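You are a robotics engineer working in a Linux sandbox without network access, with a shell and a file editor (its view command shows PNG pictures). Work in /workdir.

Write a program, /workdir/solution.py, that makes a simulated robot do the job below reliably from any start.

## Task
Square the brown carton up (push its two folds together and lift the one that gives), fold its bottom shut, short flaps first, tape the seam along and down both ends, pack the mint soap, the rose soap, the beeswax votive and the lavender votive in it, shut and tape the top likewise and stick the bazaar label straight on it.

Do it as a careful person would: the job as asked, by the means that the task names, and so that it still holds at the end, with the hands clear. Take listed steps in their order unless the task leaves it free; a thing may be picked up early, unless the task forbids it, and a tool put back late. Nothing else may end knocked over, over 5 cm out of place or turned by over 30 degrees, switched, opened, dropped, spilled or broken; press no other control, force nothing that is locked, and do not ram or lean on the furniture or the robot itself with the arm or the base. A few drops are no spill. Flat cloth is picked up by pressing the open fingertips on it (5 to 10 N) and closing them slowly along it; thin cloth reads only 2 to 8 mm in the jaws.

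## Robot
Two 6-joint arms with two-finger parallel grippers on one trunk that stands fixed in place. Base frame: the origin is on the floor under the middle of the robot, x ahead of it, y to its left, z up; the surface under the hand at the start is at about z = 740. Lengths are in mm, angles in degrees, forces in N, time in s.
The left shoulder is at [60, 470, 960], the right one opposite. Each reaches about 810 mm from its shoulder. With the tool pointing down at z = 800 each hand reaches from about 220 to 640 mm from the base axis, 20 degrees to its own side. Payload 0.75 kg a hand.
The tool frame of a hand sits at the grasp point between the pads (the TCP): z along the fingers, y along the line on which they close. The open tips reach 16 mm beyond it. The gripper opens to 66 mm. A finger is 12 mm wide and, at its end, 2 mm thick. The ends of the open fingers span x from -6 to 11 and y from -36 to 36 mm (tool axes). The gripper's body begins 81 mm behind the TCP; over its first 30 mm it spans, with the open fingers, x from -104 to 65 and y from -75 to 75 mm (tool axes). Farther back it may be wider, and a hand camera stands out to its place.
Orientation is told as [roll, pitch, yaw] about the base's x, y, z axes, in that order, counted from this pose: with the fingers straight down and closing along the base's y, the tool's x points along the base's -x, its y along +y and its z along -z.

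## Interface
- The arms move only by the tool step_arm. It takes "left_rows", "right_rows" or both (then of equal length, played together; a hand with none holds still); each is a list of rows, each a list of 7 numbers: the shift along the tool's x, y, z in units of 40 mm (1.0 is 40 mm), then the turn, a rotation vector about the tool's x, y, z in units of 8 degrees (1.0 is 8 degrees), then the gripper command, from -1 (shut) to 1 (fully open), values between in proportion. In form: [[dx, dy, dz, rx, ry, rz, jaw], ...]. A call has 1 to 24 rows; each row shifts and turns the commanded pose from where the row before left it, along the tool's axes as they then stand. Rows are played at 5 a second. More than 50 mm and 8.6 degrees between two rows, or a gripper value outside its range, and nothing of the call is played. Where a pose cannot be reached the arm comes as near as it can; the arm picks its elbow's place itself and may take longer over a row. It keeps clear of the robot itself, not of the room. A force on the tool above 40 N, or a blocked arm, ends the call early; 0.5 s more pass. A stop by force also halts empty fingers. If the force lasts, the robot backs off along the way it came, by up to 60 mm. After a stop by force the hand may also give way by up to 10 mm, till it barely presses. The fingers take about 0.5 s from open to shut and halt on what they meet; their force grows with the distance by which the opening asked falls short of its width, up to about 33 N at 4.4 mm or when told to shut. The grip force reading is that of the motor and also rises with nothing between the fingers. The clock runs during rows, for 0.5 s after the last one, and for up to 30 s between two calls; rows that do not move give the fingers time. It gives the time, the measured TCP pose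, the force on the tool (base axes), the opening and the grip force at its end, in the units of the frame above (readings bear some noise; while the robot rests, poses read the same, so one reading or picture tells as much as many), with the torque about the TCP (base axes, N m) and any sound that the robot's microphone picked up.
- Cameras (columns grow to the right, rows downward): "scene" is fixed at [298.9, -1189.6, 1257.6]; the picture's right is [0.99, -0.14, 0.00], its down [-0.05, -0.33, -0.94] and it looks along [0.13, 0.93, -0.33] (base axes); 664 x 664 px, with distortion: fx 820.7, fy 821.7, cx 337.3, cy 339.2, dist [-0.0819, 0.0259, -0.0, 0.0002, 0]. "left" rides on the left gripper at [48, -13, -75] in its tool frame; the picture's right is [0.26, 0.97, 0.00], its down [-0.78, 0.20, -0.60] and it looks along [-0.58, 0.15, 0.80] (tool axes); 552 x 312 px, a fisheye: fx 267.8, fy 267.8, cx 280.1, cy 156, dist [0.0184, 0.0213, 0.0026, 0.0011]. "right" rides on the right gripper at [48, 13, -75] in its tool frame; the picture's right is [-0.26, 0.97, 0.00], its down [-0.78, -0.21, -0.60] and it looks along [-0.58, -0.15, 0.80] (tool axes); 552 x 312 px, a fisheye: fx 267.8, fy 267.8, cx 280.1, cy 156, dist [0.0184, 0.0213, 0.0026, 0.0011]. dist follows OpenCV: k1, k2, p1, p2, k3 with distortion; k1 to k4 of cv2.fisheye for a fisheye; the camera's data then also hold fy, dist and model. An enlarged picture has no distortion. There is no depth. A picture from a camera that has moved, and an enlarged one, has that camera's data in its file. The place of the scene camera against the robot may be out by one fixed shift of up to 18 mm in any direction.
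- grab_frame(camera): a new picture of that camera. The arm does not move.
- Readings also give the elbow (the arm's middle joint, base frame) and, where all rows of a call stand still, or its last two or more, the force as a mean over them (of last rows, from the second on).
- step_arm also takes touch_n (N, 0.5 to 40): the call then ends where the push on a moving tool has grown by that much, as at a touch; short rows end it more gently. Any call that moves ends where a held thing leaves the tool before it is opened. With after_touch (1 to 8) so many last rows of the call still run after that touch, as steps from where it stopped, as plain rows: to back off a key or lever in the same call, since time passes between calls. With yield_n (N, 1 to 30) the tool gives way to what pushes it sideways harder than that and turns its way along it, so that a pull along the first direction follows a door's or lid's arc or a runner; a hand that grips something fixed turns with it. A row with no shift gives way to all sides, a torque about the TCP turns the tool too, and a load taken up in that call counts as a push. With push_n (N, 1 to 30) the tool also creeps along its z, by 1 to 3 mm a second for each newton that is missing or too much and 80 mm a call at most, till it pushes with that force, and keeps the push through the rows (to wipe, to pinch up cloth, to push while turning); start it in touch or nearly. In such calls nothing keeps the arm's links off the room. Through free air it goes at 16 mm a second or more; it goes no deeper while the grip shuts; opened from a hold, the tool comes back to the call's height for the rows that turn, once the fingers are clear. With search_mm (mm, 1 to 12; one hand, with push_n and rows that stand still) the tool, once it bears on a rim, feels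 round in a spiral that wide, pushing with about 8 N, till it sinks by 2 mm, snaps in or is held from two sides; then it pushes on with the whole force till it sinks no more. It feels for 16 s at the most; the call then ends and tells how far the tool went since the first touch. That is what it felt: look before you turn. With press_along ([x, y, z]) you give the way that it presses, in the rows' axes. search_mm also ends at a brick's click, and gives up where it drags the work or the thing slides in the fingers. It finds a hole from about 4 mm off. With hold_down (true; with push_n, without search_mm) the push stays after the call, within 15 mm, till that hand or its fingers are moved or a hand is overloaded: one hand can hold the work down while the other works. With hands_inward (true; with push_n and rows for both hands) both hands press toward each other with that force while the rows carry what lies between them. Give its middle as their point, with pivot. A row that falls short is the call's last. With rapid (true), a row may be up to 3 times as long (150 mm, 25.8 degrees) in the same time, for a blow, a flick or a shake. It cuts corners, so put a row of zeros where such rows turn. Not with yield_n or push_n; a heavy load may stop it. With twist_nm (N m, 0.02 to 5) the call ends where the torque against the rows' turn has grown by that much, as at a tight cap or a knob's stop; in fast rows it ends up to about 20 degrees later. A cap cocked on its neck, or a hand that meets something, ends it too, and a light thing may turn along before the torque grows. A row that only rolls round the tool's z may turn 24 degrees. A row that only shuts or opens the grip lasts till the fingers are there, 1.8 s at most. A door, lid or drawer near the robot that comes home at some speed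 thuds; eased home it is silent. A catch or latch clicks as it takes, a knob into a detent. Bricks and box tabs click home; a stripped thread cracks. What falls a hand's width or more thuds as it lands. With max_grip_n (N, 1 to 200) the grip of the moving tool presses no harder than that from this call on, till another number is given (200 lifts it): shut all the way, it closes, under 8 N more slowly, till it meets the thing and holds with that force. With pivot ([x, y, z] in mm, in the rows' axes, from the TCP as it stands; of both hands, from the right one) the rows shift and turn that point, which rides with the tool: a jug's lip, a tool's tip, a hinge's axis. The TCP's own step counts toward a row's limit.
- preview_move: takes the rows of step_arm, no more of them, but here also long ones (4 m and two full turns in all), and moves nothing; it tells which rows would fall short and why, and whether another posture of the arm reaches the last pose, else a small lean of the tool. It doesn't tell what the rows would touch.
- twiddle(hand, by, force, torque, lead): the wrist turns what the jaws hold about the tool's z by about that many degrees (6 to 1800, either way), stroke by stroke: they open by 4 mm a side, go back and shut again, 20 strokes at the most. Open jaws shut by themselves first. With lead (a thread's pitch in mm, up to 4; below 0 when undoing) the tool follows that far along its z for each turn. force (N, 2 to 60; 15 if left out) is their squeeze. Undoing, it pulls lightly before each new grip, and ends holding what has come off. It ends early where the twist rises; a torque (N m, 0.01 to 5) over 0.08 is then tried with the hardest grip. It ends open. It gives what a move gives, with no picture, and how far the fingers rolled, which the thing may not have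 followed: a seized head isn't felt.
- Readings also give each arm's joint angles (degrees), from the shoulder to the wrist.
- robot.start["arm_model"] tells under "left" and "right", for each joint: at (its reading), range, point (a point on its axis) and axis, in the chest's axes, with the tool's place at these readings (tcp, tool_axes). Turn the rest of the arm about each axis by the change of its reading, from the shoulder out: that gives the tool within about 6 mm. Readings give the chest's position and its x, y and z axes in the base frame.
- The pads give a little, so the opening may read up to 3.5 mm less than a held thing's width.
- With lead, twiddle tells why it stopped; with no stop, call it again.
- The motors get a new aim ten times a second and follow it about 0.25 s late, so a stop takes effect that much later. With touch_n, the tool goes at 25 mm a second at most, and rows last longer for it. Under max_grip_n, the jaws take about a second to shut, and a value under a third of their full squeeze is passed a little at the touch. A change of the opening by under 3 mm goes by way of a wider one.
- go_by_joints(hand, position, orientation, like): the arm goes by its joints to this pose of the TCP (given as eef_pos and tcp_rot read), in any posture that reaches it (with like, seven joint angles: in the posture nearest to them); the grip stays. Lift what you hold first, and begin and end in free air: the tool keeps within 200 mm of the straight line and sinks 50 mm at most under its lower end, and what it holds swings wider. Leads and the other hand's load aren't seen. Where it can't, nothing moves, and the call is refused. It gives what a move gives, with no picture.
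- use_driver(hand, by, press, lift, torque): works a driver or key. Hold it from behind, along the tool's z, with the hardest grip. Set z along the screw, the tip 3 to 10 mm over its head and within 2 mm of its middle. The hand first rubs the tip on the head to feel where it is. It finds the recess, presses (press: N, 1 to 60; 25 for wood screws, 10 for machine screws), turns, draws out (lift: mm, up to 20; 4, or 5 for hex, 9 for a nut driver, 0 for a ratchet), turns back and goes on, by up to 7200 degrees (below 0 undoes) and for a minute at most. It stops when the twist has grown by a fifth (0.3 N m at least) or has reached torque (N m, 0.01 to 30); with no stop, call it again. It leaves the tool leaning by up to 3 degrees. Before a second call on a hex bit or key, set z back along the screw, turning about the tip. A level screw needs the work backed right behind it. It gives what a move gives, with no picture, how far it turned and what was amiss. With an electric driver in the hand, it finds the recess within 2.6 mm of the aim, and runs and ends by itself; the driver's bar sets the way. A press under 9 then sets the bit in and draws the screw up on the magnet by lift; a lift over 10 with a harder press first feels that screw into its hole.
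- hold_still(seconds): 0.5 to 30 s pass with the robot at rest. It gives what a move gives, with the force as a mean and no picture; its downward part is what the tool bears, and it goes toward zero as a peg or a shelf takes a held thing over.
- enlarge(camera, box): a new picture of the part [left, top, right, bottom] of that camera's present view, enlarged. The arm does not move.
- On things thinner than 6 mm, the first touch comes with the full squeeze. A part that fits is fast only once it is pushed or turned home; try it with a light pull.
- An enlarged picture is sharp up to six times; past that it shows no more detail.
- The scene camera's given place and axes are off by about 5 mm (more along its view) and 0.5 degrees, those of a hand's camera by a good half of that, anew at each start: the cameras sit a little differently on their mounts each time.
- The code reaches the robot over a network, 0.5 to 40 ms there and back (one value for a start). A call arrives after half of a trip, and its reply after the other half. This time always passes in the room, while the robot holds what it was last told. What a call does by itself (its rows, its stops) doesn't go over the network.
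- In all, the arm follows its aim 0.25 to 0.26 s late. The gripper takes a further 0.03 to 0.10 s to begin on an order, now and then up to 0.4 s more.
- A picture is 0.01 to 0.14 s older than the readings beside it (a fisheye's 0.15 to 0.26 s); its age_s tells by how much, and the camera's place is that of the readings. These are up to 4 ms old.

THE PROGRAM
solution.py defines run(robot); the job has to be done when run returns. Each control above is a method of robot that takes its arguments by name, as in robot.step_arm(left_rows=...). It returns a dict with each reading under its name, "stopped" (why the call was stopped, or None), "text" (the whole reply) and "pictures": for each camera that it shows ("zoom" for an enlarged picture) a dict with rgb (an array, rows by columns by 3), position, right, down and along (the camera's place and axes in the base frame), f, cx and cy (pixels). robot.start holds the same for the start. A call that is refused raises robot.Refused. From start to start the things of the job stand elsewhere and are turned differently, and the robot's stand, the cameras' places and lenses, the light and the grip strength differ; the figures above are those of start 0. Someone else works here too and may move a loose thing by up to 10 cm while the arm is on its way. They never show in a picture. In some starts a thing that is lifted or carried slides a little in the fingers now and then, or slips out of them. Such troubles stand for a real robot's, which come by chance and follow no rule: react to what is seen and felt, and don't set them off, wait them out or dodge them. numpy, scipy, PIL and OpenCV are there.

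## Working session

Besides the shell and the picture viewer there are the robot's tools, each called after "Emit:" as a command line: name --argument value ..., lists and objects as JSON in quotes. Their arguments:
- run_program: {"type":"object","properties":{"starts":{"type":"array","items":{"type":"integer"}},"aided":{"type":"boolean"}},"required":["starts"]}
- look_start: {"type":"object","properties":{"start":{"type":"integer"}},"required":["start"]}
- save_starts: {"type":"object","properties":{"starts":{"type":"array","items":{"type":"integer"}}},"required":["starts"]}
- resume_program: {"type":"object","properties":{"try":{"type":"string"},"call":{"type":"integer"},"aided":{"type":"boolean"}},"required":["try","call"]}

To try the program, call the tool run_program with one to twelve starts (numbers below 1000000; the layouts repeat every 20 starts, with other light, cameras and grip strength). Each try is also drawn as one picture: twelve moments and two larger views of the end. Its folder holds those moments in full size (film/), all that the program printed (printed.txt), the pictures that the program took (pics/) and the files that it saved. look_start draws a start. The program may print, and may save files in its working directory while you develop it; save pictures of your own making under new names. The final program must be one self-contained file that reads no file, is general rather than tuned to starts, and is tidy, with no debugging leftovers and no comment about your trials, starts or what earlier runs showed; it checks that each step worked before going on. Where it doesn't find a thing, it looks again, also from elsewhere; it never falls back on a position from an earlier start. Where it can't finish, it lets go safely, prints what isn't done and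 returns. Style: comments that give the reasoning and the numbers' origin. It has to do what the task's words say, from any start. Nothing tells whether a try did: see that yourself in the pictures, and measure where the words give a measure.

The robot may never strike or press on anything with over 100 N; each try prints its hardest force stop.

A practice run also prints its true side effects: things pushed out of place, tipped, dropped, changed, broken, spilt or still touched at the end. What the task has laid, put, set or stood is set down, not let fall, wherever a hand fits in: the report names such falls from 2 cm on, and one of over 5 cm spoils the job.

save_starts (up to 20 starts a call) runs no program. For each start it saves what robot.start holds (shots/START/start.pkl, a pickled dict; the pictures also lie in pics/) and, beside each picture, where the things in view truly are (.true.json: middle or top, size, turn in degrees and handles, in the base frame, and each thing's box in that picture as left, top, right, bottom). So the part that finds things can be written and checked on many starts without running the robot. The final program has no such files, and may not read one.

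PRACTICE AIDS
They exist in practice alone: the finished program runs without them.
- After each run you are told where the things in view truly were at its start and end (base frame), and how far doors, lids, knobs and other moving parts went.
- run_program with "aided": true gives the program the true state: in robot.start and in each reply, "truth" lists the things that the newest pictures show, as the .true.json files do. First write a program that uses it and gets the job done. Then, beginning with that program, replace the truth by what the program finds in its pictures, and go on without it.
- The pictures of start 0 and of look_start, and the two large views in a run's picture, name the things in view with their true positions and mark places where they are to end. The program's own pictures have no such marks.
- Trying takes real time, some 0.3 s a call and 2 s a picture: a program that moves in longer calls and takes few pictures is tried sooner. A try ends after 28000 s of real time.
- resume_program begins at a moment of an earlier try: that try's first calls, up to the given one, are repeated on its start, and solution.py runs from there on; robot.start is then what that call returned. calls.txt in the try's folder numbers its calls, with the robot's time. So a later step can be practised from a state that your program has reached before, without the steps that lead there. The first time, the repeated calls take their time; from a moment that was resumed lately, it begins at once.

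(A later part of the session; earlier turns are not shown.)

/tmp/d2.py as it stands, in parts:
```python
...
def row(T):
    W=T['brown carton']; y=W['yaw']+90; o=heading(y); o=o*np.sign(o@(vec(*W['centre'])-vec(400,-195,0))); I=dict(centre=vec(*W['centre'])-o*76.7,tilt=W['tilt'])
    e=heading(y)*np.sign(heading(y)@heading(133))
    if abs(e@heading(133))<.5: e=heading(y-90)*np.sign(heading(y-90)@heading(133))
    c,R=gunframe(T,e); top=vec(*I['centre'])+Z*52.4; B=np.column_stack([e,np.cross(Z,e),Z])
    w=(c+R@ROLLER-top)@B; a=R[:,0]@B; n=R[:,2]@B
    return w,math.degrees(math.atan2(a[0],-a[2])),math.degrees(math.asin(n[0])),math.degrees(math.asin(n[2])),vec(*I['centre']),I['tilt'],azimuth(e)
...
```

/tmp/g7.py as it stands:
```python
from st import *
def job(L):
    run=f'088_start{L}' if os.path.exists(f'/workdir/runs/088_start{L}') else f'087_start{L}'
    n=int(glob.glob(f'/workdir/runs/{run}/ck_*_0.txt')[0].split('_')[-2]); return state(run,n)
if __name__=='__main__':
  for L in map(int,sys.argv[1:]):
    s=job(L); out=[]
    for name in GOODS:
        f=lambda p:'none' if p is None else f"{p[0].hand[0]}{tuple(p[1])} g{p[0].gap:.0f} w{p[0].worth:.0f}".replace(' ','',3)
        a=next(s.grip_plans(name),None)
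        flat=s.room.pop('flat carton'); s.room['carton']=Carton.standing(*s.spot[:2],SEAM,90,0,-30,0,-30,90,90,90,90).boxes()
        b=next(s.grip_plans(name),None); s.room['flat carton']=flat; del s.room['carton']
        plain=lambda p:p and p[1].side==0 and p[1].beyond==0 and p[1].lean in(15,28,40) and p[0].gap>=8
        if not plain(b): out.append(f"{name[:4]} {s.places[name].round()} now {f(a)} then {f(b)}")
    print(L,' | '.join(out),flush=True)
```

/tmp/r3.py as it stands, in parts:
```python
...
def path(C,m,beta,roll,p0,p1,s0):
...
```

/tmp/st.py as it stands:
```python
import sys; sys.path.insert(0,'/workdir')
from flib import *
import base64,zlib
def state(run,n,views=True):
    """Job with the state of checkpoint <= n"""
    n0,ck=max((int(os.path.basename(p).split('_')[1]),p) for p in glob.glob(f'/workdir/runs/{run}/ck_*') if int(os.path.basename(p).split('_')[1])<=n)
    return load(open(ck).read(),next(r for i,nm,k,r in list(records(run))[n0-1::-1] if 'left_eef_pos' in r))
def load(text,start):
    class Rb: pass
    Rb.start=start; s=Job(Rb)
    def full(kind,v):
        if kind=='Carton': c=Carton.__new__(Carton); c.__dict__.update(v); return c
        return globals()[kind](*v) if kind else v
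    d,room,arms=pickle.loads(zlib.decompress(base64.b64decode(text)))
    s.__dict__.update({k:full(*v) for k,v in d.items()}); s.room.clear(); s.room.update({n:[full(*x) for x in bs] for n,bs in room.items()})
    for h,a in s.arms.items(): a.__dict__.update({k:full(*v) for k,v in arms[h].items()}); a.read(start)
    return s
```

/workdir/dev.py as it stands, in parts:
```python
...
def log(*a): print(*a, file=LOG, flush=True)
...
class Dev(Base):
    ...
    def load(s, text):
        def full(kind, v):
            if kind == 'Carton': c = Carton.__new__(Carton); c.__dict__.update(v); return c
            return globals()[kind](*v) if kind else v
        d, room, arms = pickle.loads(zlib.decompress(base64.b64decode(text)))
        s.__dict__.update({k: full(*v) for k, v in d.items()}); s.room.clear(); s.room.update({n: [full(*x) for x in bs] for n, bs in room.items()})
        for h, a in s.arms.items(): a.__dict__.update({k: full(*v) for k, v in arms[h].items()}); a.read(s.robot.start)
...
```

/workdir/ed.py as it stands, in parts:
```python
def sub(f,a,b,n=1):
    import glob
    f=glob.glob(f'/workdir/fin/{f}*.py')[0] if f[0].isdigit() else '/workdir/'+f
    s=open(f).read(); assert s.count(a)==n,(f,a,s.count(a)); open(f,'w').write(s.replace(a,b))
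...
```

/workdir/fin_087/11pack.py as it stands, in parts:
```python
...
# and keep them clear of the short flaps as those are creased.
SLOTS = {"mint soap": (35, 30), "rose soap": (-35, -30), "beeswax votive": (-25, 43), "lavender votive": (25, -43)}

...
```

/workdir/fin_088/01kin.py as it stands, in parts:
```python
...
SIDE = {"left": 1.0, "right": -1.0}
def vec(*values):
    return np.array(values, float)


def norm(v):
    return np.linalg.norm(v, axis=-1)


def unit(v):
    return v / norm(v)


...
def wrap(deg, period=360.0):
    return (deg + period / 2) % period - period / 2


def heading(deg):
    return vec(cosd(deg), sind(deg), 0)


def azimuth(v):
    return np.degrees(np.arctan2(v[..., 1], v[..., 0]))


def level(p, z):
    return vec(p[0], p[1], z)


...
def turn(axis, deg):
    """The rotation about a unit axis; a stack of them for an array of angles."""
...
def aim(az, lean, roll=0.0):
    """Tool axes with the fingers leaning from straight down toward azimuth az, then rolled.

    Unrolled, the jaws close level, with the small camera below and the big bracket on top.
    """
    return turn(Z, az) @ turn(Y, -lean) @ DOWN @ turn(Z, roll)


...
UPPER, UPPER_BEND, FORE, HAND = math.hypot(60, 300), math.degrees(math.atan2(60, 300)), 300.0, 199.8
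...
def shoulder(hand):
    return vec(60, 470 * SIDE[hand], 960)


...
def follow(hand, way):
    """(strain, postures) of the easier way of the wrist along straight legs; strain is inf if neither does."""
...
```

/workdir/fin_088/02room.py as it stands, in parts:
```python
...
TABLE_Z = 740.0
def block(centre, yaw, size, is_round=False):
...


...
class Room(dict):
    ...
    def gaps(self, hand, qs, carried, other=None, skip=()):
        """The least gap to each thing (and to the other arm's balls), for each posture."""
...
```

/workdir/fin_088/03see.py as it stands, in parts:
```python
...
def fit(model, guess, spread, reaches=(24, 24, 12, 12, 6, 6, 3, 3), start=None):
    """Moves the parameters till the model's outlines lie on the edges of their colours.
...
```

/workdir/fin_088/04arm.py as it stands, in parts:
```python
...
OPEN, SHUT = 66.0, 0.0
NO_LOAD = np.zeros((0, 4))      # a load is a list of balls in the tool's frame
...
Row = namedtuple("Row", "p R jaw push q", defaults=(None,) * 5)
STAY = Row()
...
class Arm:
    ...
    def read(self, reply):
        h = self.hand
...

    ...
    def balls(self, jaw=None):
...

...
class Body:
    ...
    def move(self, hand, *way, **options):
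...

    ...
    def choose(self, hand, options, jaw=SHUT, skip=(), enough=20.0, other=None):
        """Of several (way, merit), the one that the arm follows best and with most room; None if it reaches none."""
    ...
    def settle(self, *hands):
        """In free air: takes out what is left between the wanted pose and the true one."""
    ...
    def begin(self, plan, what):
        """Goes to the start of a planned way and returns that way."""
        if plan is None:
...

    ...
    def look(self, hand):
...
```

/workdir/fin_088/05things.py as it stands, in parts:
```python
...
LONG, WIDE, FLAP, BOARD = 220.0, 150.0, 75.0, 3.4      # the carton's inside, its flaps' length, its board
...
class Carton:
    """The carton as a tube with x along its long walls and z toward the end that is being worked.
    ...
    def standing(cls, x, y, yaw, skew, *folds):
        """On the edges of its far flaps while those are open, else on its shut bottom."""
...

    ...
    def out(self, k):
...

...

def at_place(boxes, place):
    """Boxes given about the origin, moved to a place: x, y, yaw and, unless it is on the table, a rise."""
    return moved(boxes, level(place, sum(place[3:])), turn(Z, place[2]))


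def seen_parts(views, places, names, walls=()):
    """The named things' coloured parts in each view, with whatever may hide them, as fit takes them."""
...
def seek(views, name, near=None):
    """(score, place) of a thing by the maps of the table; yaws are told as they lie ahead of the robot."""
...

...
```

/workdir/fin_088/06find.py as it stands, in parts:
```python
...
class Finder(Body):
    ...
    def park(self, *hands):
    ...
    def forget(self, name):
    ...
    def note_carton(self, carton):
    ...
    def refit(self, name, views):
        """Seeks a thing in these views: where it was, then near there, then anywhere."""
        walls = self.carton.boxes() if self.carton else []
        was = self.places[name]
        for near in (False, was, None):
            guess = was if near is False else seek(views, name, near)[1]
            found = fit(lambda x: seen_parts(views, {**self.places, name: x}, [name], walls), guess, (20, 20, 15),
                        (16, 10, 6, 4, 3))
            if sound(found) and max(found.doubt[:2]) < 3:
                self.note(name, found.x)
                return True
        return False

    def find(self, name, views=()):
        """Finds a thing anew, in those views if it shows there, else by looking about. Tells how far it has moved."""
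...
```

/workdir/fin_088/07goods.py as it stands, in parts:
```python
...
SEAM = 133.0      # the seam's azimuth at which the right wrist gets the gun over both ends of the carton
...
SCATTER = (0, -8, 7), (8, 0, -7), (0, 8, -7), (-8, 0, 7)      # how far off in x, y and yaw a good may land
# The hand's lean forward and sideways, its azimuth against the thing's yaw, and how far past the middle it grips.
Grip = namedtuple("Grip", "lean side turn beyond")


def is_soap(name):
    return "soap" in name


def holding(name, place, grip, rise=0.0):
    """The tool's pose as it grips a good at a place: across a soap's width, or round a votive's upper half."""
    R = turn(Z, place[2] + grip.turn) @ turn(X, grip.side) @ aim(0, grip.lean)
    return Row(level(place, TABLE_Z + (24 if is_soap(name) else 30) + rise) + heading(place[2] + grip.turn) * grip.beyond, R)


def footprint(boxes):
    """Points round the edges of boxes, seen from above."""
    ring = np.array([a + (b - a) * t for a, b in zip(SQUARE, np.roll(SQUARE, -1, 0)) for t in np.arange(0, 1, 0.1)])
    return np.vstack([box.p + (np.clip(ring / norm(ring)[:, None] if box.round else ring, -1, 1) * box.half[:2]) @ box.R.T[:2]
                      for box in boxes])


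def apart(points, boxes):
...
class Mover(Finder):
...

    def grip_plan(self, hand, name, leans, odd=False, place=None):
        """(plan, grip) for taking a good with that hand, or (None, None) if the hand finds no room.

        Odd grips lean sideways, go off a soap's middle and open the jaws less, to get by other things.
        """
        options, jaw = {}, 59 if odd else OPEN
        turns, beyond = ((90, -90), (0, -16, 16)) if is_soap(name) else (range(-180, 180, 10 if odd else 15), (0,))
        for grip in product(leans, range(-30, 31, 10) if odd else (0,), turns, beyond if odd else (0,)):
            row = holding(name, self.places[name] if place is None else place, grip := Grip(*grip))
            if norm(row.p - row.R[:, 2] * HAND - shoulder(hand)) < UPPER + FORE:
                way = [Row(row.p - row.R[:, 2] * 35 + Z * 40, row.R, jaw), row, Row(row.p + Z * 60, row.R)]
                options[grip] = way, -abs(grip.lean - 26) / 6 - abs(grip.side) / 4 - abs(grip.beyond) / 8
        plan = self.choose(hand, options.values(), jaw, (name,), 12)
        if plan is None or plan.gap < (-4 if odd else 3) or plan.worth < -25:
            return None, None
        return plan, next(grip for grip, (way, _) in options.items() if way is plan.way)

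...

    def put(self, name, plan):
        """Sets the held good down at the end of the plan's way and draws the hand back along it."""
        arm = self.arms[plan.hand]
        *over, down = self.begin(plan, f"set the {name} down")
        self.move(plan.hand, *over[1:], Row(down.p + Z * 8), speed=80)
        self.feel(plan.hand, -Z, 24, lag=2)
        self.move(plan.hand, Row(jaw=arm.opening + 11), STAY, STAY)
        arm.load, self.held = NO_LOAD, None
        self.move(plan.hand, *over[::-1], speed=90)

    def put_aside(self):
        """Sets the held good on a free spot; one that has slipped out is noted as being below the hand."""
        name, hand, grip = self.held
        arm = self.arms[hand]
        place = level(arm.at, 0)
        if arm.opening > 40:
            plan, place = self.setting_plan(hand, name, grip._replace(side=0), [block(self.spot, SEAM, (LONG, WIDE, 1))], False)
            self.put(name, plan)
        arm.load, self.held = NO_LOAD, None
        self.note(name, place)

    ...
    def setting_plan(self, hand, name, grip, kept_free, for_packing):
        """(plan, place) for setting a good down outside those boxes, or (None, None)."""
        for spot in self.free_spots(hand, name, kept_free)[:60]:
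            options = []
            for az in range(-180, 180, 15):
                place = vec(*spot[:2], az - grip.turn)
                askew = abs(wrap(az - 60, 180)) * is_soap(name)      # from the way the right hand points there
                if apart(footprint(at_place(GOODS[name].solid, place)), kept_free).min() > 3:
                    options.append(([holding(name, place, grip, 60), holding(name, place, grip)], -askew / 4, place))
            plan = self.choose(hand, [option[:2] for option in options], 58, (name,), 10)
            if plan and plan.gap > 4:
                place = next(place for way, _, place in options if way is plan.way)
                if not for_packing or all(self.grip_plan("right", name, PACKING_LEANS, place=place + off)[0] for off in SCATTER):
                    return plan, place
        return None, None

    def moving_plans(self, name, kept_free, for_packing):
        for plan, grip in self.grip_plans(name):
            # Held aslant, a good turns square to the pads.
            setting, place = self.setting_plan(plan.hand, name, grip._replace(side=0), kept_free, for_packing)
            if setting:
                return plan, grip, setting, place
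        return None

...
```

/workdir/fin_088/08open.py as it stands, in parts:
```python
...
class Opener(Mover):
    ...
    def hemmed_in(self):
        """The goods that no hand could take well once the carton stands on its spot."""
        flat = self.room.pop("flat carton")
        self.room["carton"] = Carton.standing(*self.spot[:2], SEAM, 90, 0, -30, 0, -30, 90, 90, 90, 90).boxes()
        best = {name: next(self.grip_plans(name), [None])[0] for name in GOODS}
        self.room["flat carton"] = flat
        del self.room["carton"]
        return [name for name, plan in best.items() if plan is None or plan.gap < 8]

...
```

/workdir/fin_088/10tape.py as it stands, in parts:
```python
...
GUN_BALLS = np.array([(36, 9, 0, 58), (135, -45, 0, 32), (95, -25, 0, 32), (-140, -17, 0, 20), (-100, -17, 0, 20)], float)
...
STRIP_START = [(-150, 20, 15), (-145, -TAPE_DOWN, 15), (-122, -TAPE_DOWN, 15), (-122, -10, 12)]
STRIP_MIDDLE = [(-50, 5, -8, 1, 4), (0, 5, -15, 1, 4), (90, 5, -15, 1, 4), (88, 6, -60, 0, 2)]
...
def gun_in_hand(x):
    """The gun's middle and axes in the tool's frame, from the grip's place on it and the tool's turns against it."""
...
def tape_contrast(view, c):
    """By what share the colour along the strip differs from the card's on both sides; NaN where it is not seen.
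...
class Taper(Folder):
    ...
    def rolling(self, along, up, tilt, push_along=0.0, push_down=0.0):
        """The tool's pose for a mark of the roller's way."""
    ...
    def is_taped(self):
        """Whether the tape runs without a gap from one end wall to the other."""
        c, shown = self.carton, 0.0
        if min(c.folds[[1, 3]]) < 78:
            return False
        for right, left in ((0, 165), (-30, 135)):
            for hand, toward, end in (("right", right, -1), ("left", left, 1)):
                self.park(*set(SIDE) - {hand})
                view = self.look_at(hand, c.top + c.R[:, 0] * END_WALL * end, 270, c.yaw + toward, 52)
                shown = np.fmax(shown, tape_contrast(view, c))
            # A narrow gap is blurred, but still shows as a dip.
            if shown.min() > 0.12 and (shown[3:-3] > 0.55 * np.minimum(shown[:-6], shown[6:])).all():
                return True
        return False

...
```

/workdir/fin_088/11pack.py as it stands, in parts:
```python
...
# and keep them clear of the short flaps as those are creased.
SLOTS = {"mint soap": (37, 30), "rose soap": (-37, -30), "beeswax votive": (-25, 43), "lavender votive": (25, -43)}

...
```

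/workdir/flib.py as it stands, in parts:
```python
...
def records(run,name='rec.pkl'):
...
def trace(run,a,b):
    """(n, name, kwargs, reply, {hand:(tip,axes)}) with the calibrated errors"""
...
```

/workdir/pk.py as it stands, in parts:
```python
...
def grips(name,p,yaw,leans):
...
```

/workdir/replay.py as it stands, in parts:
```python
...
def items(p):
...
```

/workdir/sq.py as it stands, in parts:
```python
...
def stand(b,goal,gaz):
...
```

```bash
cd /tmp && cat d2.py | head -20; cat > d4.py <<'E'
import sys; sys.path.insert(0,'/tmp'); from d2 import *
for run in sys.argv[1:]:
    L=pickle.load(open(f'/workdir/runs/{run}/tape.pkl','rb')); tags={}
    for i,t in enumerate(L):
        m=t[1]; nx=L[i+1][1] if i+1<len(L) else None
        if tuple(m[:3])==(-122,-10,12): tags[t[0]]='w1'
        if tuple(m[:3])==(0,5,-15): tags[t[0]]='mid'
        if tuple(m[:3])==(92,6,-60): tags[t[0]]='end'
        if m[0]==122 and len(m)==4 and m[3]==-3: tags[t[0]]='f0'
        if m[0]==122 and len(m)==4 and nx and nx[0]==122 and nx[1]<m[1]-40: tags[t[0]]='fp'; tags[L[i+1][0]]='f1'
    tr={t[0]:t for t in L}; T={}; line=''
    for n,name,k,r in records(run):
        T.update({t['name']:t for t in r.get('truth') or []})
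        if n in tags:
            tag=tags[n]; w,phi,yw,rl,c,tilt,az=row(T)
            if tag=='w1': line=f'{run[9:]}:{n} '
            line+=f'{tag} {w[0]:.0f},{w[1]:.0f},{w[2]:.0f} '+(f'p{phi:.0f} y{yw:.0f} r{rl:.0f} o{tr[n][3]:.1f} ' if tag[0]=='f' else '')+'| '
            if tag=='f1': print(line,tr[n][1][3],tr[n][4])
E
python3 d4.py 088_start{15,3,6,10,16,17,7,8}
```

```text
import sys; sys.path.insert(0,'/workdir')
from flib import *
from scipy.optimize import least_squares
HP=vec(-92.0,-19.0,0)
def gunframe(T,e):
    g=T['red tape gun']; c=vec(*g['centre']); h=vec(*g['handles'][0])-c
    def fr(x):
        nose,back=e*sind(x[0])-Z*cosd(x[0]),-e*cosd(x[0])-Z*sind(x[0])
        return from_rotvec(Z*x[1]+e*x[2])@np.column_stack([nose,back,np.cross(nose,back)])
    def res(x):
        R=fr(x); a=R[:,0]; zs=np.abs(R[2])@vec(153.5,62.5,29)
        return np.r_[(R@HP-h)/.5,wrap(azimuth(a)-g['yaw'])/(.4+.3/max(norm(a[:2]),.01)),(math.degrees(math.acos(abs(R[2,2])))-g['tilt'])/.35,x[1]/10]
    x=min((least_squares(res,[p,0,r]) for p in (10,-50) for r in (-2,2)),key=lambda f:f.cost).x
    return c,fr(x)
SG=-1
def row(T):
    W=T['brown carton']; y=W['yaw']+90; o=heading(y); o=o*np.sign(o@(vec(*W['centre'])-vec(400,-195,0))); I=dict(centre=vec(*W['centre'])-o*76.7,tilt=W['tilt'])
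    e=heading(y)*np.sign(heading(y)@heading(133))
    if abs(e@heading(133))<.5: e=heading(y-90)*np.sign(heading(y-90)@heading(133))
    c,R=gunframe(T,e); top=vec(*I['centre'])+Z*52.4; B=np.column_stack([e,np.cross(Z,e),Z])
15:423 w1 -128,-8,-18 | mid 10,-1,12 | end 92,9,11 | f0 128,-1,-14 p-58 y5 r3 o21.6 | fp 126,-2,-20 p-52 y9 r2 o23.0 | f1 127,0,-73 p-51 y10 r2 o23.5 |  -11.75 
15:527 w1 -126,-8,-17 | mid 9,-1,12 | end 91,2,10 | f0 126,-3,-14 p-59 y1 r0 o21.8 | fp 125,-5,-24 p-53 y3 r-0 o22.9 | f1 126,-3,-72 p-52 y3 r0 o23.0 |  -10.5 rip
15:995 w1 -125,-5,-16 | mid 6,-5,12 | end 94,13,10 | f0 127,-5,-14 p-58 y6 r1 o21.8 | fp 129,-4,-25 p-51 y10 r1 o23.1 | f1 129,1,-73 p-51 y13 r1 o23.5 |  -9.25 
15:1096 w1 -126,-2,-16 | mid 3,-1,12 | end 88,7,10 | f0 126,2,-13 p-59 y5 r2 o22.0 | fp 126,6,-24 p-53 y10 r2 o23.4 | f1 128,7,-71 p-52 y11 r2 o23.1 |  -9.25 
15:1210 w1 -130,0,-21 | mid 2,-3,12 | end 89,5,10 | f0 126,1,-14 p-58 y5 r-1 o21.8 | fp 125,5,-23 p-52 y8 r1 o23.3 | f1 126,7,-72 p-51 y9 r1 o23.4 |  -11.75 rip, snap, rip
3:331 w1 -126,-6,-20 | mid 4,-3,12 | end 87,1,11 | f0 126,-8,-15 p-58 y4 r1 o21.5 | fp 123,-13,-21 p-53 y3 r1 o22.8 | f1 126,-11,-73 p-51 y6 r1 o22.7 |  -11.75 rip
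3:808 w1 -126,-2,-20 | mid 1,-7,12 | end 87,4,10 | f0 127,-5,-13 p-58 y7 r2 o21.8 | fp 128,-2,-23 p-51 y11 r3 o23.2 | f1 129,7,-70 p-50 y16 r3 o23.2 |  -10.5 snap, rip
3:921 w1 -125,-3,-21 | mid 1,-4,12 | end 91,11,12 | f0 127,-2,-13 p-58 y8 r3 o21.7 | fp 127,7,-22 p-51 y16 r3 o23.3 | f1 129,10,-70 p-50 y17 r3 o23.5 |  -10.5 rip, snap, rip
6:311 w1 -128,-9,-16 | mid 8,-1,12 | end 91,-1,10 | f0 124,-2,-13 p-58 y2 r-0 o21.8 | fp 125,-4,-22 p-53 y3 r-0 o23.0 | f1 125,-4,-68 p-52 y3 r-0 o23.0 |  -11.75 rip
6:726 w1 -125,-7,-16 | mid 3,-1,12 | end 88,3,10 | f0 128,-6,-18 p-57 y4 r1 o21.8 | fp 128,-8,-26 p-52 y5 r1 o23.2 | f1 127,-4,-74 p-52 y7 r1 o23.3 |  -9.25 rip, snap, rip
10:395 w1 -128,-1,-22 | mid 9,-1,13 | end 86,8,12 | f0 126,-0,-12 p-58 y8 r4 o21.7 | fp 128,4,-27 p-49 y15 r3 o23.0 | f1 129,12,-75 p-47 y18 r4 o23.5 |  -14.25 rip
10:847 w1 -126,-2,-24 | mid -3,-1,12 | end 84,4,11 | f0 129,-2,-15 p-58 y4 r0 o21.7 | fp 130,-3,-25 p-51 y7 r0 o23.0 | f1 130,12,-75 p-50 y15 r0 o23.9 |  -11.75 rip, snap, rip
16:311 w1 -128,-2,-21 | mid 0,1,12 | end 88,5,11 | f0 125,-3,-14 p-59 y4 r0 o21.8 | fp 126,-3,-24 p-51 y7 r-0 o23.1 | f1 126,-4,-75 p-51 y7 r-0 o23.1 |  -14.25 rip
17:301 w1 -129,-8,-15 | mid 6,-4,12 | end 89,3,11 | f0 124,-9,-11 p-59 y6 r-1 o22.0 | fp 125,-13,-18 p-53 y5 r1 o22.7 | f1 126,-8,-68 p-51 y9 r-0 o23.3 |  -14.25 rip
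17:983 w1 -125,-6,-16 | mid 10,-1,12 | end 91,4,10 | f0 127,-6,-11 p-59 y4 r1 o22.1 | fp 127,-10,-21 p-53 y7 r-1 o22.8 | f1 130,-4,-70 p-51 y8 r-0 o22.9 |  -14.25 rip, snap, rip
7:333 w1 -127,-11,-17 | mid 11,4,13 | end 96,-0,10 | f0 126,-0,-12 p-57 y1 r0 o21.8 | fp 125,-4,-17 p-52 y2 r-0 o22.2 | f1 125,-3,-67 p-51 y2 r0 o22.2 |  -14.25 rip
7:861 w1 -123,-3,-19 | mid 9,-4,12 | end 91,-6,11 | f0 128,-12,-12 p-57 y6 r-1 o21.8 | fp 129,-10,-22 p-50 y8 r1 o22.8 | f1 130,-8,-71 p-50 y9 r1 o22.8 |  -14.25 rip, snap, rip
8:365 w1 -128,-10,-21 | mid -0,-2,12 | end 85,1,9 | f0 125,-5,-16 p-58 y3 r-1 o21.8 | fp 124,-9,-23 p-52 y3 r0 o22.6 | f1 125,-8,-71 p-51 y4 r0 o22.6 |  -14.25 rip
8:926 w1 -125,-3,-20 | mid 4,-5,12 | end 88,-0,10 | f0 128,-6,-16 p-57 y4 r-0 o21.9 | fp 129,2,-29 p-49 y11 r-0 o22.8 | f1 130,9,-78 p-48 y13 r1 o23.3 |  -11.75 rip, snap, rip
8:1034 w1 -124,-7,-20 | mid 7,-3,12 | end 90,11,10 | f0 130,-2,-15 p-57 y6 r2 o21.7 | fp 129,-4,-25 p-51 y8 r2 o23.0 | f1 128,-1,-72 p-51 y8 r2 o23.1 |  -13.0 rip, snap, rip
```

```bash
cd /tmp && cat > g8.py <<'E'
import sys; sys.path.insert(0,'/tmp'); from d2 import *
run,a,b=sys.argv[1],int(sys.argv[2]),int(sys.argv[3])
for n,name,k,r,o in trace(run,a,b):
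    T={t['name']:t for t in r['truth']}
    if 'red tape gun' not in T: continue
    g=T['red tape gun']; tip,A=o['right']; p=tip-A[:,2]*16
    c=vec(*g['centre']); h=vec(*g['handles'][0])
    ax=unit(c-h)
    print(n,[(x[0],len(k[x+'_rows'])) for x in SIDE if x+'_rows' in k],'tcp',p.round(),'c',((c-p)@A).round(),'h',((h-p)@A).round(),'o',r['right_opening'],r['right_gripper_force'],r.get('heard'),g['tilt'],c.round())
E
python3 g8.py 088_start3 948 961; python3 g8.py 088_start3 836 846;python3 g8.py 088_start3 905 909
```

```text
949 [('r', 4)] tcp [249.  29. 956.] c [ 34. -17.  27.] h [-32.  -0. -40.] o 21.7 27.7 None 87 [270. -12. 949.]
950 [('r', 2)] tcp [250.  28. 957.] c [ 34. -15.  27.] h [-32.  -1. -39.] o 21.7 28.2 None 87 [271. -12. 949.]
951 [('r', 2)] tcp [251.  28. 957.] c [ 34. -16.  27.] h [-31.  -2. -40.] o 22.1 27.6 None 87 [272. -13. 949.]
952 [('r', 2)] tcp [253.  26. 958.] c [ 35. -15.  28.] h [-32.  -2. -40.] o 21.7 27.8 rip 87 [273. -15. 949.]
953 [('r', 2)] tcp [254.  26. 958.] c [ 34. -15.  27.] h [-32.  -3. -40.] o 21.7 27.8 None 87 [274. -15. 949.]
954 [('r', 2)] tcp [259.  23. 959.] c [ 36. -13.  27.] h [-33.  -4. -38.] o 22.8 28.2 None 87 [277. -19. 948.]
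955 [('r', 2)] tcp [264.  21. 959.] c [ 37. -12.  26.] h [-35.  -5. -36.] o 23.3 27.8 rip 87 [280. -22. 948.]
956 [('r', 12)] tcp [265.  18. 912.] c [ 37. -12.  24.] h [-36.  -6. -36.] o 23.5 27.8 rip, snap, rip 87 [279. -24. 901.]
957 [('r', 20)] tcp [ 269.    5. 1070.] c [ 34. -12.  31.] h [-30.  -5. -39.] o 23.0 28.0 snap 84 [ 288.  -29. 1043.]
958 [('l', 9)] tcp [ 269.    5. 1070.] c [ 35. -13.  31.] h [-30.  -4. -39.] o 23.0 27.8 None 84 [ 288.  -30. 1043.]
959 [('r', 24)] tcp [ 559. -409.  986.] c [103. -55. 165.] h [  91. -148.  161.] o 0.0 19.6 thud 90 [ 520. -387.  789.]
960 [('r', 8)] tcp [ 558. -409. 1071.] c [131. -75. 242.] h [ 119. -169.  239.] o 0.0 19.2 None 90 [ 520. -387.  789.]
961 [('l', 10)] tcp [ 558. -410. 1073.] c [132. -76. 243.] h [ 120. -170.  240.] o 0.0 19.7 None 90 [ 520. -387.  789.]
836 [('r', 3)] tcp [245.  30. 957.] c [ 34. -16.  30.] h [-29.  -0. -39.] o 21.8 28.1 None 88 [268. -11. 949.]
837 [('r', 2)] tcp [246.  30. 958.] c [ 34. -16.  30.] h [-30.  -1. -39.] o 21.8 28.1 None 88 [269. -11. 949.]
838 [('r', 2)] tcp [247.  29. 958.] c [ 34. -15.  30.] h [-29.  -1. -39.] o 21.8 28.0 None 88 [270. -12. 949.]
839 [('r', 2)] tcp [249.  28. 958.] c [ 35. -14.  31.] h [-29.  -2. -39.] o 22.2 27.9 rip 88 [272. -13. 948.]
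840 [('r', 2)] tcp [252.  28. 959.] c [ 35. -14.  31.] h [-29.  -3. -39.] o 22.3 27.9 None 88 [274. -14. 948.]
841 [('r', 2)] tcp [255.  26. 960.] c [ 36. -13.  30.] h [-30.  -4. -38.] o 22.8 28.0 None 87 [276. -16. 948.]
842 [('r', 2)] tcp [259.  24. 961.] c [ 36. -12.  30.] h [-31.  -5. -37.] o 23.2 28.2 rip 87 [279. -18. 948.]
843 [('r', 12)] tcp [263.  22. 915.] c [ 38. -11.  27.] h [-34.  -6. -35.] o 23.2 28.3 snap, rip 87 [279. -22. 902.]
844 [('r', 20)] tcp [ 266.    8. 1069.] c [ 34. -12.  34.] h [-28.  -4. -38.] o 22.8 27.4 rip, snap 84 [ 286.  -27. 1040.]
845 [('l', 9)] tcp [ 266.    8. 1069.] c [ 35. -12.  34.] h [-27.  -5. -38.] o 22.8 27.6 None 84 [ 286.  -27. 1039.]
846 [('r', 24)] tcp [ 563. -411. 1117.] c [ 41. -14.  38.] h [-21.   3. -32.] o 21.5 27.4 None 66 [ 561. -366. 1081.]
905 [('r', 6)] tcp [ 557. -614.  832.] c [ 38. -23.  32.] h [-24.  -5. -39.] o 21.9 28.0 None 8 [ 601. -581.  833.]
907 [('r', 24)] tcp [ 630. -431. 1034.] c [ 34. -12.  35.] h [-24.   5. -38.] o 21.8 27.7 None 92 [ 627. -408.  990.]
908 [('r', 9)] tcp [ 565. -356. 1030.] c [ 30. -14.  35.] h [-28.   4. -39.] o 21.8 28.3 None 92 [ 566. -357.  982.]
909 [('r', 1)] tcp [ 565. -358. 1038.] c [ 29. -13.  35.] h [-29.   3. -38.] o 21.8 28.0 None 92 [ 566. -359.  991.]
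```

```bash
cd /tmp && cat > g9.py <<'E'
from st import *
run='088_start6'
for n in (198,621):
  s=state(run,n); c=s.carton; s.gun=gun_in_hand(vec(-48,-17,-7,52,0,0)); p,R=s.gun; s.right.load=np.column_stack([p+GUN_BALLS[:,:3]@R.T,GUN_BALLS[:,3]]); s.forget('tape gun')
  for dx,dy,dyaw in((0,0,0),(15,20,0),(-15,20,0),(15,-20,0),(-15,-20,0),(0,20,5),(0,20,-5),(35,20,0)):
    f=list(c.folds); f[:4]=[90]*4
    s.note_carton(Carton.standing(400+dx,-195+dy,133+dyaw,90,*f)); s.aside=-12; out=[]
    for t in (-62,-68,-74):
        marks=[(88,6,-60),(122,0,t),(122,-62,t),(152,-50,t+4),(160,30,-52)]
        way=[s.rolling(*m) for m in STRIP_START+STRIP_MIDDLE+marks]
        strain,qs=follow('right',way)
        if qs is None: out.append('X'); continue
        g={k:v.min() for k,v in s.room.gaps('right',qs[-len(qs)//3:],s.right.balls(22),None,('carton',)).items()}; k=min(g,key=g.get)
        out.append(f'{t}: strain {strain:.2f} {k} {g[k]:.0f}')
    print(n,dx,dy,dyaw,out)
E
python3 g9.py; grep -n "def follow" -A32 /workdir/fin/01kin.py
```

```text
198 0 0 0 ['-62: strain 0.00 lavender votive 79', '-68: strain 0.00 stand 69', '-74: strain 0.00 stand 43']
198 15 20 0 ['-62: strain 0.00 lavender votive 67', '-68: strain 0.00 lavender votive 67', '-74: strain 0.00 stand 43']
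198 -15 20 0 ['-62: strain 0.00 lavender votive 71', '-68: strain 0.00 stand 69', '-74: strain 0.00 stand 43']
198 15 -20 0 ['-62: strain 0.00 lavender votive 89', '-68: strain 0.00 stand 69', '-74: strain 0.00 stand 43']
198 -15 -20 0 ['-62: strain 0.00 stand 79', '-68: strain 0.00 stand 69', '-74: strain 0.00 stand 43']
198 0 20 5 ['-62: strain 0.00 lavender votive 73', '-68: strain 0.00 stand 69', '-74: strain 0.00 stand 43']
198 0 20 -5 ['-62: strain 1.29 lavender votive 65', '-68: strain 1.29 lavender votive 64', 'X']
198 35 20 0 ['-62: strain 0.00 lavender votive 68', '-68: strain 0.00 lavender votive 67', '-74: strain 0.00 stand 43']
621 0 0 0 ['-62: strain 0.00 table 19', '-68: strain 0.00 stand -4', '-74: strain 0.00 stand -31']
621 15 20 0 ['-62: strain 0.00 table 19', '-68: strain 0.00 stand -4', '-74: strain 0.00 stand -31']
621 -15 20 0 ['-62: strain 0.00 table 19', '-68: strain 0.00 stand -4', '-74: strain 0.00 stand -31']
621 15 -20 0 ['-62: strain 0.00 table 19', '-68: strain 0.00 stand -4', '-74: strain 0.00 stand -31']
621 -15 -20 0 ['-62: strain 0.00 table 19', '-68: strain 0.00 stand -4', '-74: strain 0.00 stand -31']
621 0 20 5 ['-62: strain 0.00 table 19', '-68: strain 0.00 stand -4', '-74: strain 0.00 stand -31']
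621 0 20 -5 ['-62: strain 0.00 table 19', '-68: strain 0.25 stand -4', 'X']
621 35 20 0 ['-62: strain 0.00 table 19', '-68: strain 0.00 stand -4', '-74: strain 0.00 stand -31']
146:def follow(hand, way):
147-    """(strain, postures) of the easier way of the wrist along straight legs; strain is inf if neither does."""
148-    places, axes = [way[0].p[None]], [way[0].R[None]]
149-    for a, b in zip(way, way[1:]):
150-        v = rotvec(a.R.T @ b.R)
151-        t = np.linspace(0, 1, math.ceil(max(norm(b.p - a.p) / 25, norm(v) / 8, 0.1)) + 1)[1:]
152-        places.append(a.p + (b.p - a.p) * t[:, None])
153-        axes.append(a.R @ turn(v / max(norm(v), 1e-9), norm(v) * t))
154-    best = (math.inf, None)
155-    for qs in postures(hand, np.concatenate(places), np.concatenate(axes)):
156-        if np.all((qs > Q_LOW + 6) & (qs < Q_HIGH - 6)) and np.all(np.abs(np.diff(qs, axis=0)) < 40):
157-            # A stretched elbow and a straight wrist are where the arm follows worst.
158-            strain = max((45 - qs[:, 2].min()) / 15, (28 - np.abs(qs[:, 4]).min()) / 15, 0.2 * (qs[0, 4] < 0))
159-            best = min(best, (strain, qs), key=lambda found: found[0])
160-    return best
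```

```bash
cd /tmp && cat > g10.py <<'E'
from st import *
rows=[]
for d in sorted(glob.glob('/workdir/runs/08[78]_start*')):
    ck=glob.glob(d+'/ck_*_10.txt')
    if not ck: continue
    N=int(ck[0].split('_')[-2]); T={}; run=d.split('/')[-1]; mx={}
    for n,name,k,r in records(run):
        if n<=N: T.update({t['name']:t for t in r.get('truth') or []})
    W=T['brown carton']; y=W['yaw']+90; e=heading(133+wrap(W['yaw']-133,180)); u=np.cross(e,Z)
    c=vec(*W['centre'])-u*76.7
    rel=[[(vec(*T[g]['centre'])-c)@e,(vec(*T[g]['centre'])-c)@u] for g in SLOTS]; rel=np.array(rel); rel[np.abs(rel).max(1)>80]=np.nan; rows.append(rel)
    print(run,rel.round().ravel(),[round(wrap(T[g]['yaw']-azimuth(e),180)) for g in list(SLOTS)[:2]])
print(np.nanmean(rows,0).ravel(),np.nanstd(rows,0).ravel())
E
python3 g10.py
```

```text
087_start0 [ 28.  25. -42. -21. -27.  41.  18. -45.] [24, 19]
087_start1 [ nan  nan -34. -26. -24.  44.  15. -36.] [34, 26]
087_start12 [ 32.  31. -39. -31. -22.  42.  18. -39.] [26, 26]
087_start14 [ 27.  23. -37. -27. -27.  42.  18. -39.] [26, 20]
087_start18 [ 28.  26. -37. -27. -26.  43.  17. -42.] [25, 18]
087_start2 [ 33.  29. -42. -24. -22.  35.  16. -41.] [26, 17]
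087_start4 [ 29.  23. -34. -31. -23.  37.  20. -46.] [26, 26]
087_start5 [ 25.  29.  nan  nan -23.  40.  11. -29.] [26, 34]
087_start7 [ 28.  25. -37. -24. -24.  39.  18. -39.] [25, 10]
088_start1 [ 30.  24.  nan  nan -25.  41.  16. -42.] [26, 83]
088_start10 [ 29.  25. -44. -27. -29.  42.  17. -42.] [26, 11]
088_start11 [ 31.  25. -42. -27. -24.  43.  18. -42.] [26, 26]
088_start13 [ nan  nan -41. -21. -24.  40.  17. -46.] [67, 17]
088_start15 [ 28.  22. -41. -26. -25.  42.  18. -45.] [25, 18]
088_start16 [ 30.  24. -41. -23. -22.  37.  19. -39.] [25, 32]
088_start17 [ nan  nan -36. -29. -27.  41.  19. -38.] [25, 16]
088_start19 [ 30.  24. -37. -28. -27.  40.  17. -41.] [25, 26]
088_start3 [ 33.  26. -41. -26. -27.  41.  22. -46.] [25, 17]
088_start6 [ 28.  28. -36. -21. -25.  38.  18. -41.] [26, 26]
088_start7 [ 34.  25. -41. -31. -28.  38.  16. -42.] [26, 17]
088_start8 [ 35.  29. -40. -30. -26.  43.  17. -41.] [26, 18]
[ 29.9  25.7 -39.  -26.3 -25.   40.5  17.4 -41. ] [2.5 2.5 2.8 3.2 2.  2.2 2.1 3.7]
```

```bash
cd /tmp && cat > g11.py <<'E'
from st import *
import re
for s in (11,16,1,17,6,19):
    run=f'088_start{s}'; L=open(f'/workdir/runs/{run}/log.txt').read()
    ns=[int(x) for x in re.findall(r'\[(\d+)\] crease_short',L)]; R={n:(k,r) for n,name,k,r in records(run)}; out=[]
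    for n in ns:
        best=min(((R[m][1]['right_opening'],R[m][1]['right_gripper_force']) for m in range(n+1,n+9) if m in R and 'right_rows' in R[m][0] and R[m][0]['right_rows'][-1][6]<-.5),default=None)
        out.append(f'{n}:{best}')
    print(s,' '.join(out))
E
python3 g11.py; grep -n "max_grip_n" /workdir/fin/*.py
```

```text
11 215:(10.9, 3.3) 243:(10.2, 3.7) 644:(19.4, 8.5) 655:(11.2, 3.6) 682:(23.7, 18.3) 693:(22.9, 11.6) 704:(24.1, 14.3)
16 148:(12.8, 2.5) 194:(10.5, 3.1) 756:(21.3, 7.1) 767:(20.5, 3.1) 794:(23.9, 14.4) 804:(27.5, 18.3) 813:(26.3, 17.6)
1 188:(9.1, 2.2) 234:(9.9, 2.4) 872:(26.8, 3.8) 882:(26.2, 3.0) 893:(21.4, 3.4) 904:(22.5, 3.1) 915:(16.5, 4.4)
17 140:(10.4, 3.2) 178:(9.5, 2.7) 808:(21.5, 2.9) 816:(17.4, 3.2) 845:(21.4, 3.4) 855:(17.2, 3.4)
6 139:(10.7, 3.3) 185:(11.7, 2.9) 582:(11.2, 2.8) 610:(10.4, 2.9)
19 212:(13.8, 13.3) 223:(13.0, 10.0) 234:(10.5, 3.8) 282:(9.3, 4.1) 717:(20.8, 4.2) 728:(20.3, 2.9) 739:(19.8, 2.7) 767:(16.4, 4.0)
/workdir/fin/07goods.py:75:            self.move(hand, Row(jaw=SHUT), STAY, STAY, max_grip_n=20)
/workdir/fin/08open.py:259:            self.move("right", Row(jaw=SHUT), STAY, STAY, max_grip_n=200)
/workdir/fin/10tape.py:87:            self.move("right", Row(jaw=SHUT), STAY, STAY, STAY, max_grip_n=200)
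/workdir/fin/12label.py:64:            self.move("left", peel.way[2], Row(jaw=SHUT), STAY, STAY, STAY, max_grip_n=200)
```

```bash
cd /workdir && cat ed.py
cat > /tmp/e1.py <<'E'
from ed import *
sub('07','''# The hand's lean forward and sideways, its azimuth against the thing's yaw, and how far past the middle it grips.
Grip = namedtuple("Grip", "lean side turn beyond")


def is_soap(name):
    return "soap" in name


def holding(name, place, grip, rise=0.0):
    """The tool's pose as it grips a good at a place: across a soap's width, or round a votive's upper half."""
    R = turn(Z, place[2] + grip.turn) @ turn(X, grip.side) @ aim(0, grip.lean)
    return Row(level(place, TABLE_Z + (24 if is_soap(name) else 30) + rise) + heading(place[2] + grip.turn) * grip.beyond, R)
''','''# The hand's lean forward and sideways, its azimuth against the thing's yaw, and how far past the middle it grips.
Grip = namedtuple("Grip", "lean side turn beyond")
ALL_LEANS = range(0, 65, 8)


def holding(name, place, grip, rise=0.0):
    """The tool's pose as it grips a good at a place: across a soap's width, or round a votive's upper half."""
    between = turn(Z, place[2] + grip.turn) @ turn(X, grip.side)      # the plane midway between the pads
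    middle = level(place, TABLE_Z + (13 if is_soap(name) else 18) + rise)
    return Row(middle + between @ vec(grip.beyond, 0, 11.5), between @ aim(0, grip.lean))


def backed(row, back, up, jaw=None):
    """A pose behind and over a grip, from which neither pad sweeps across the thing."""
    return Row(row.p - row.R[:, 2] * back + unit(Z - row.R[:, 1] * row.R[2, 1]) * up, row.R, jaw)


def squared(name, grip):
    """How a good comes to sit in a grip: held aslant, it turns square to the pads."""
    return grip._replace(side=0, turn=90 * np.sign(grip.turn) if is_soap(name) else grip.turn)
''')
s=open('fin/07goods.py').read()
a=s.index('    def grip_plan('); b=s.index('    def put(')
s=s[:a]+'''    def grip_plan(self, hand, name, leans, place=None, jaw=OPEN, sides=(0,), skews=(0,), shifts=(0,), least=3):
        """(plan, grip) for taking a good with that hand, or (None, None) if the hand has less room than least."""
        options = {}
        turns = product((90, -90), skews, shifts) if is_soap(name) else product(range(-180, 180, 15), (0,), (0,))
        for lean, side, (az, skew, shift) in product(leans, sides, turns):
            grip = Grip(lean, side, az + skew, shift)
            row = holding(name, self.places[name] if place is None else place, grip)
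            # Leaning sideways, the upper finger barely gets past the top edge: of a soap at 20, of a votive at 30.
            merit = -abs(lean - 26) / 6 - side ** 2 / (25 if is_soap(name) else 90) - abs(skew) / 4 - abs(shift) / 8
            if norm(row.p - row.R[:, 2] * HAND - shoulder(hand)) < UPPER + FORE and merit > -20:
                options[grip] = [backed(row, 35, 40, jaw), row, Row(row.p + Z * 60, row.R)], merit
        plan = self.choose(hand, options.values(), jaw, (name,), 12)
        if plan is None or plan.gap < least or plan.worth < -25:
            return None, None
        return plan, next(grip for grip, (way, _) in options.items() if way is plan.way)

    def grip_plans(self, name):
        """The hands' ways to take a good, best first: plain ones, and then those that get by other things or reach far."""
        narrow = dict(leans=ALL_LEANS, jaw=59, shifts=(0, -16, 16), least=-4)
        slanted = dict(leans=ALL_LEANS, sides=range(-30, 31, 10), skews=range(-24, 25, 12), shifts=(0, -10), least=-4)
        for kinds in ([dict(leans=(15, 28, 40))], [narrow, slanted]):
            found = [pair for hand, kind in product(SIDE, kinds) if (pair := self.grip_plan(hand, name, **kind))[0]]
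            yield from sorted(found, key=lambda pair: -pair[0].worth)

    def take(self, name, plan, grip):
        """Grips a good and lifts it. Tells whether it is held; if not, its place is known anew."""
        hand, arm, was = plan.hand, self.arms[plan.hand], self.places[name]
        self.park(*set(SIDE) - {hand})
        above = self.begin(plan, f"grip the {name}")[0]
        if self.find(name, [self.look(hand)]) > 15:
            return False
        if norm(arm.p - above.p) > 1:      # it was not to be seen from there
            self.park(*set(SIDE) - {hand})
            self.begin(plan, f"grip the {name}")
        row = holding(name, self.places[name] if is_soap(name) else level(self.places[name], was[2]), grip)
        self.move(hand, backed(row, 20, 18), speed=80)
        if grip.side:      # the open jaws have only 4 mm to spare
            self.settle(hand)
        if not self.move(hand, row, speed=80, may_stop=True):
            self.move(hand, Row(jaw=SHUT), STAY, STAY, max_grip_n=20)      # soap and wax are soft
            arm.load = np.array([[*(row.R.T @ (level(self.places[name], TABLE_Z + 15) - row.p)), 42 if is_soap(name) else 31]])
            # The goods are 46 and 48 across: less as the pads give, more if held aslant.
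            if 40 < arm.opening < 58 and not self.move(hand, Row(row.p + Z * 60), speed=100, may_stop=True):
                self.forget(name)
                self.held = name, hand, grip
                return True
        self.release(hand, OPEN)
        self.move(hand, Row(above.p))
        self.find(name)
        return False

    def release(self, hand, jaw):
        self.move(hand, Row(jaw=min(jaw, OPEN)), STAY, STAY, max_grip_n=200)      # a limited grip would stay slow
        self.arms[hand].load, self.held = NO_LOAD, None

'''+s[b:]
open('fin/07goods.py','w').write(s)
sub('07','''        self.move(plan.hand, Row(jaw=arm.opening + 11), STAY, STAY)
        arm.load, self.held = NO_LOAD, None
''','''        self.release(plan.hand, arm.opening + 11)
''')
sub('07','''            plan, place = self.setting_plan(hand, name, grip._replace(side=0), [block(self.spot, SEAM, (LONG, WIDE, 1))], False)
            self.put(name, plan)
        arm.load, self.held = NO_LOAD, None
''','''            plan, place = self.setting_plan(hand, name, squared(name, grip), [block(self.spot, SEAM, (LONG, WIDE, 1))], False)
            self.put(name, plan)
        else:
            self.release(hand, OPEN)
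''')
sub('07','''            # Held aslant, a good turns square to the pads.
            setting, place = self.setting_plan(plan.hand, name, grip._replace(side=0), kept_free, for_packing)
''','''            setting, place = self.setting_plan(plan.hand, name, squared(name, grip), kept_free, for_packing)
''')
sub('07','PACKING_LEANS, place=place + off)','PACKING_LEANS, place + off)')
sub('05','''def at_place(boxes, place):''','''def is_soap(name):
    return "soap" in name


def at_place(boxes, place):''')
sub('06','''        was = self.places[name]
        for near in (False, was, None):
            guess = was if near is False else seek(views, name, near)[1]
            found = fit(lambda x: seen_parts(views, {**self.places, name: x}, [name], walls), guess, (20, 20, 15),
                        (16, 10, 6, 4, 3))
''','''        was = self.places[name]

        def fitted(guess):
            return fit(lambda x: seen_parts(views, {**self.places, name: x}, [name], walls), guess, (20, 20, 15), (16, 10, 6, 4, 3))

        for near in (False, was, None):
            found = fitted(was if near is False else seek(views, name, near)[1])
            if is_soap(name):      # its two coloured ends look alike, and are 49 apart
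                found = max(found, *(fitted(found.x + heading(found.x[2] + 90) * shift) for shift in (49, -49)),
                            key=lambda each: each.count * (each.share - 0.45))
''')
sub('08','plan is None or plan.gap < 8]','plan is None or plan.gap < 8 or plan.worth < 2]')
sub('11','(37, 30), "rose soap": (-37, -30)','(35, 30), "rose soap": (-35, -30)')
sub('10','''        c, shown = self.carton, 0.0
''','''        c, shown = self.carton, False
''')
sub('10','''                shown = np.fmax(shown, tape_contrast(view, c))
            # A narrow gap is blurred, but still shows as a dip.
            if shown.min() > 0.12 and (shown[3:-3] > 0.55 * np.minimum(shown[:-6], shown[6:])).all():
                return True
''','''                contrast = tape_contrast(view, c)
                beside = np.pad(contrast, 3, "edge")      # a narrow gap is blurred, but still shows as a dip
                shown |= (contrast > 0.09) & ~(contrast < 0.55 * np.minimum(beside[:-6], beside[6:]))
            if shown.all():
                return True
''')
E
PYTHONPATH=. python3 /tmp/e1.py && cd /tmp && (python3 g7.py 0 1 2 3 4 5 6 7 8 9 > g7a.txt &  python3 g7.py 10 11 12 13 14 15 16 17 18 19 > g7b.txt; wait); cat g7a.txt g7b.txt
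```

```text
def sub(f,a,b,n=1):
    import glob
    f=glob.glob(f'/workdir/fin/{f}*.py')[0] if f[0].isdigit() else '/workdir/'+f
    s=open(f).read(); assert s.count(a)==n,(f,a,s.count(a)); open(f,'w').write(s.replace(a,b))
def between(f,a,b,new):
    import glob
    f=glob.glob(f'/workdir/fin/{f}*.py')[0] if f[0].isdigit() else '/workdir/'+f
    s=open(f).read(); assert s.count(a)==1,(f,a,s.count(a)); i=s.index(a); j=s.index(b,i+1) if b else len(s); open(f,'w').write(s[:i]+new+s[j:])
0 lave [570.  73. -88.] now l(24,-20,135,0) g12 w5 then l(24,-20,135,0) g12 w5
1 rose [ 598. -129.   38.] now r(24,10,-66,0) g18 w0 then none
2 lave [599.  83. -91.] now l(40,0,90,0) g3 w-0 then l(40,0,90,0) g3 w-0
3 mint [ 625. -147.  -44.] now r(28,0,90,0) g24 w11 then r(24,-10,66,0) g-3 w-22
4 lave [591. -58. -86.] now r(28,0,120,0) g29 w10 then none | mint [404.   4.  10.] now l(28,0,-90,0) g24 w11 then l(28,0,-90,0) g4 w3 | rose [502. 141.  17.] now l(24,0,-90,-16) g5 w2 then l(24,0,-90,-16) g5 w2
5 
6 mint [487. -52. -88.] now r(24,-10,90,0) g8 w2 then none
7 rose [606. 212. -74.] now l(15,0,90,0) g3 w0 then l(15,0,90,0) g3 w0
8 
9 lave [356. -51. -88.] now r(28,0,-120,0) g17 w11 then r(40,0,45,0) g3 w-2
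10 bees [555.   9. -88.] now r(40,0,150,0) g25 w9 then l(24,20,15,0) g2 w-3
11 
12 lave [605.  50. -92.] now l(24,30,15,0) g0 w-11 then l(24,30,15,0) g0 w-11
13 lave [646.  99. -91.] now l(48,30,60,0) g-0 w-16 then l(48,30,60,0) g-0 w-16
14 
15 mint [321. -83.   2.] now l(28,0,-90,0) g24 w11 then r(40,10,-66,-10) g10 w-5 | rose [333.   3.  66.] now l(15,0,-90,0) g9 w6 then l(28,0,-90,0) g7 w6
16 
17 mint [578.  28. -23.] now r(48,0,66,-10) g12 w-20 then none
18 bees [553.  27. -90.] now r(40,0,135,0) g28 w7 then l(24,-20,120,0) g12 w5 | lave [618. -82. -90.] now r(40,0,150,0) g30 w9 then r(24,-20,150,0) g3 w-3 | mint [374.  37.  33.] now r(28,0,90,0) g24 w10 then l(15,0,-90,0) g3 w0 | rose [476. 143.  52.] now l(15,0,-90,0) g4 w2 then l(15,0,-90,0) g4 w2
19 mint [349. -97. -58.] now r(28,0,-90,0) g24 w10 then none
```

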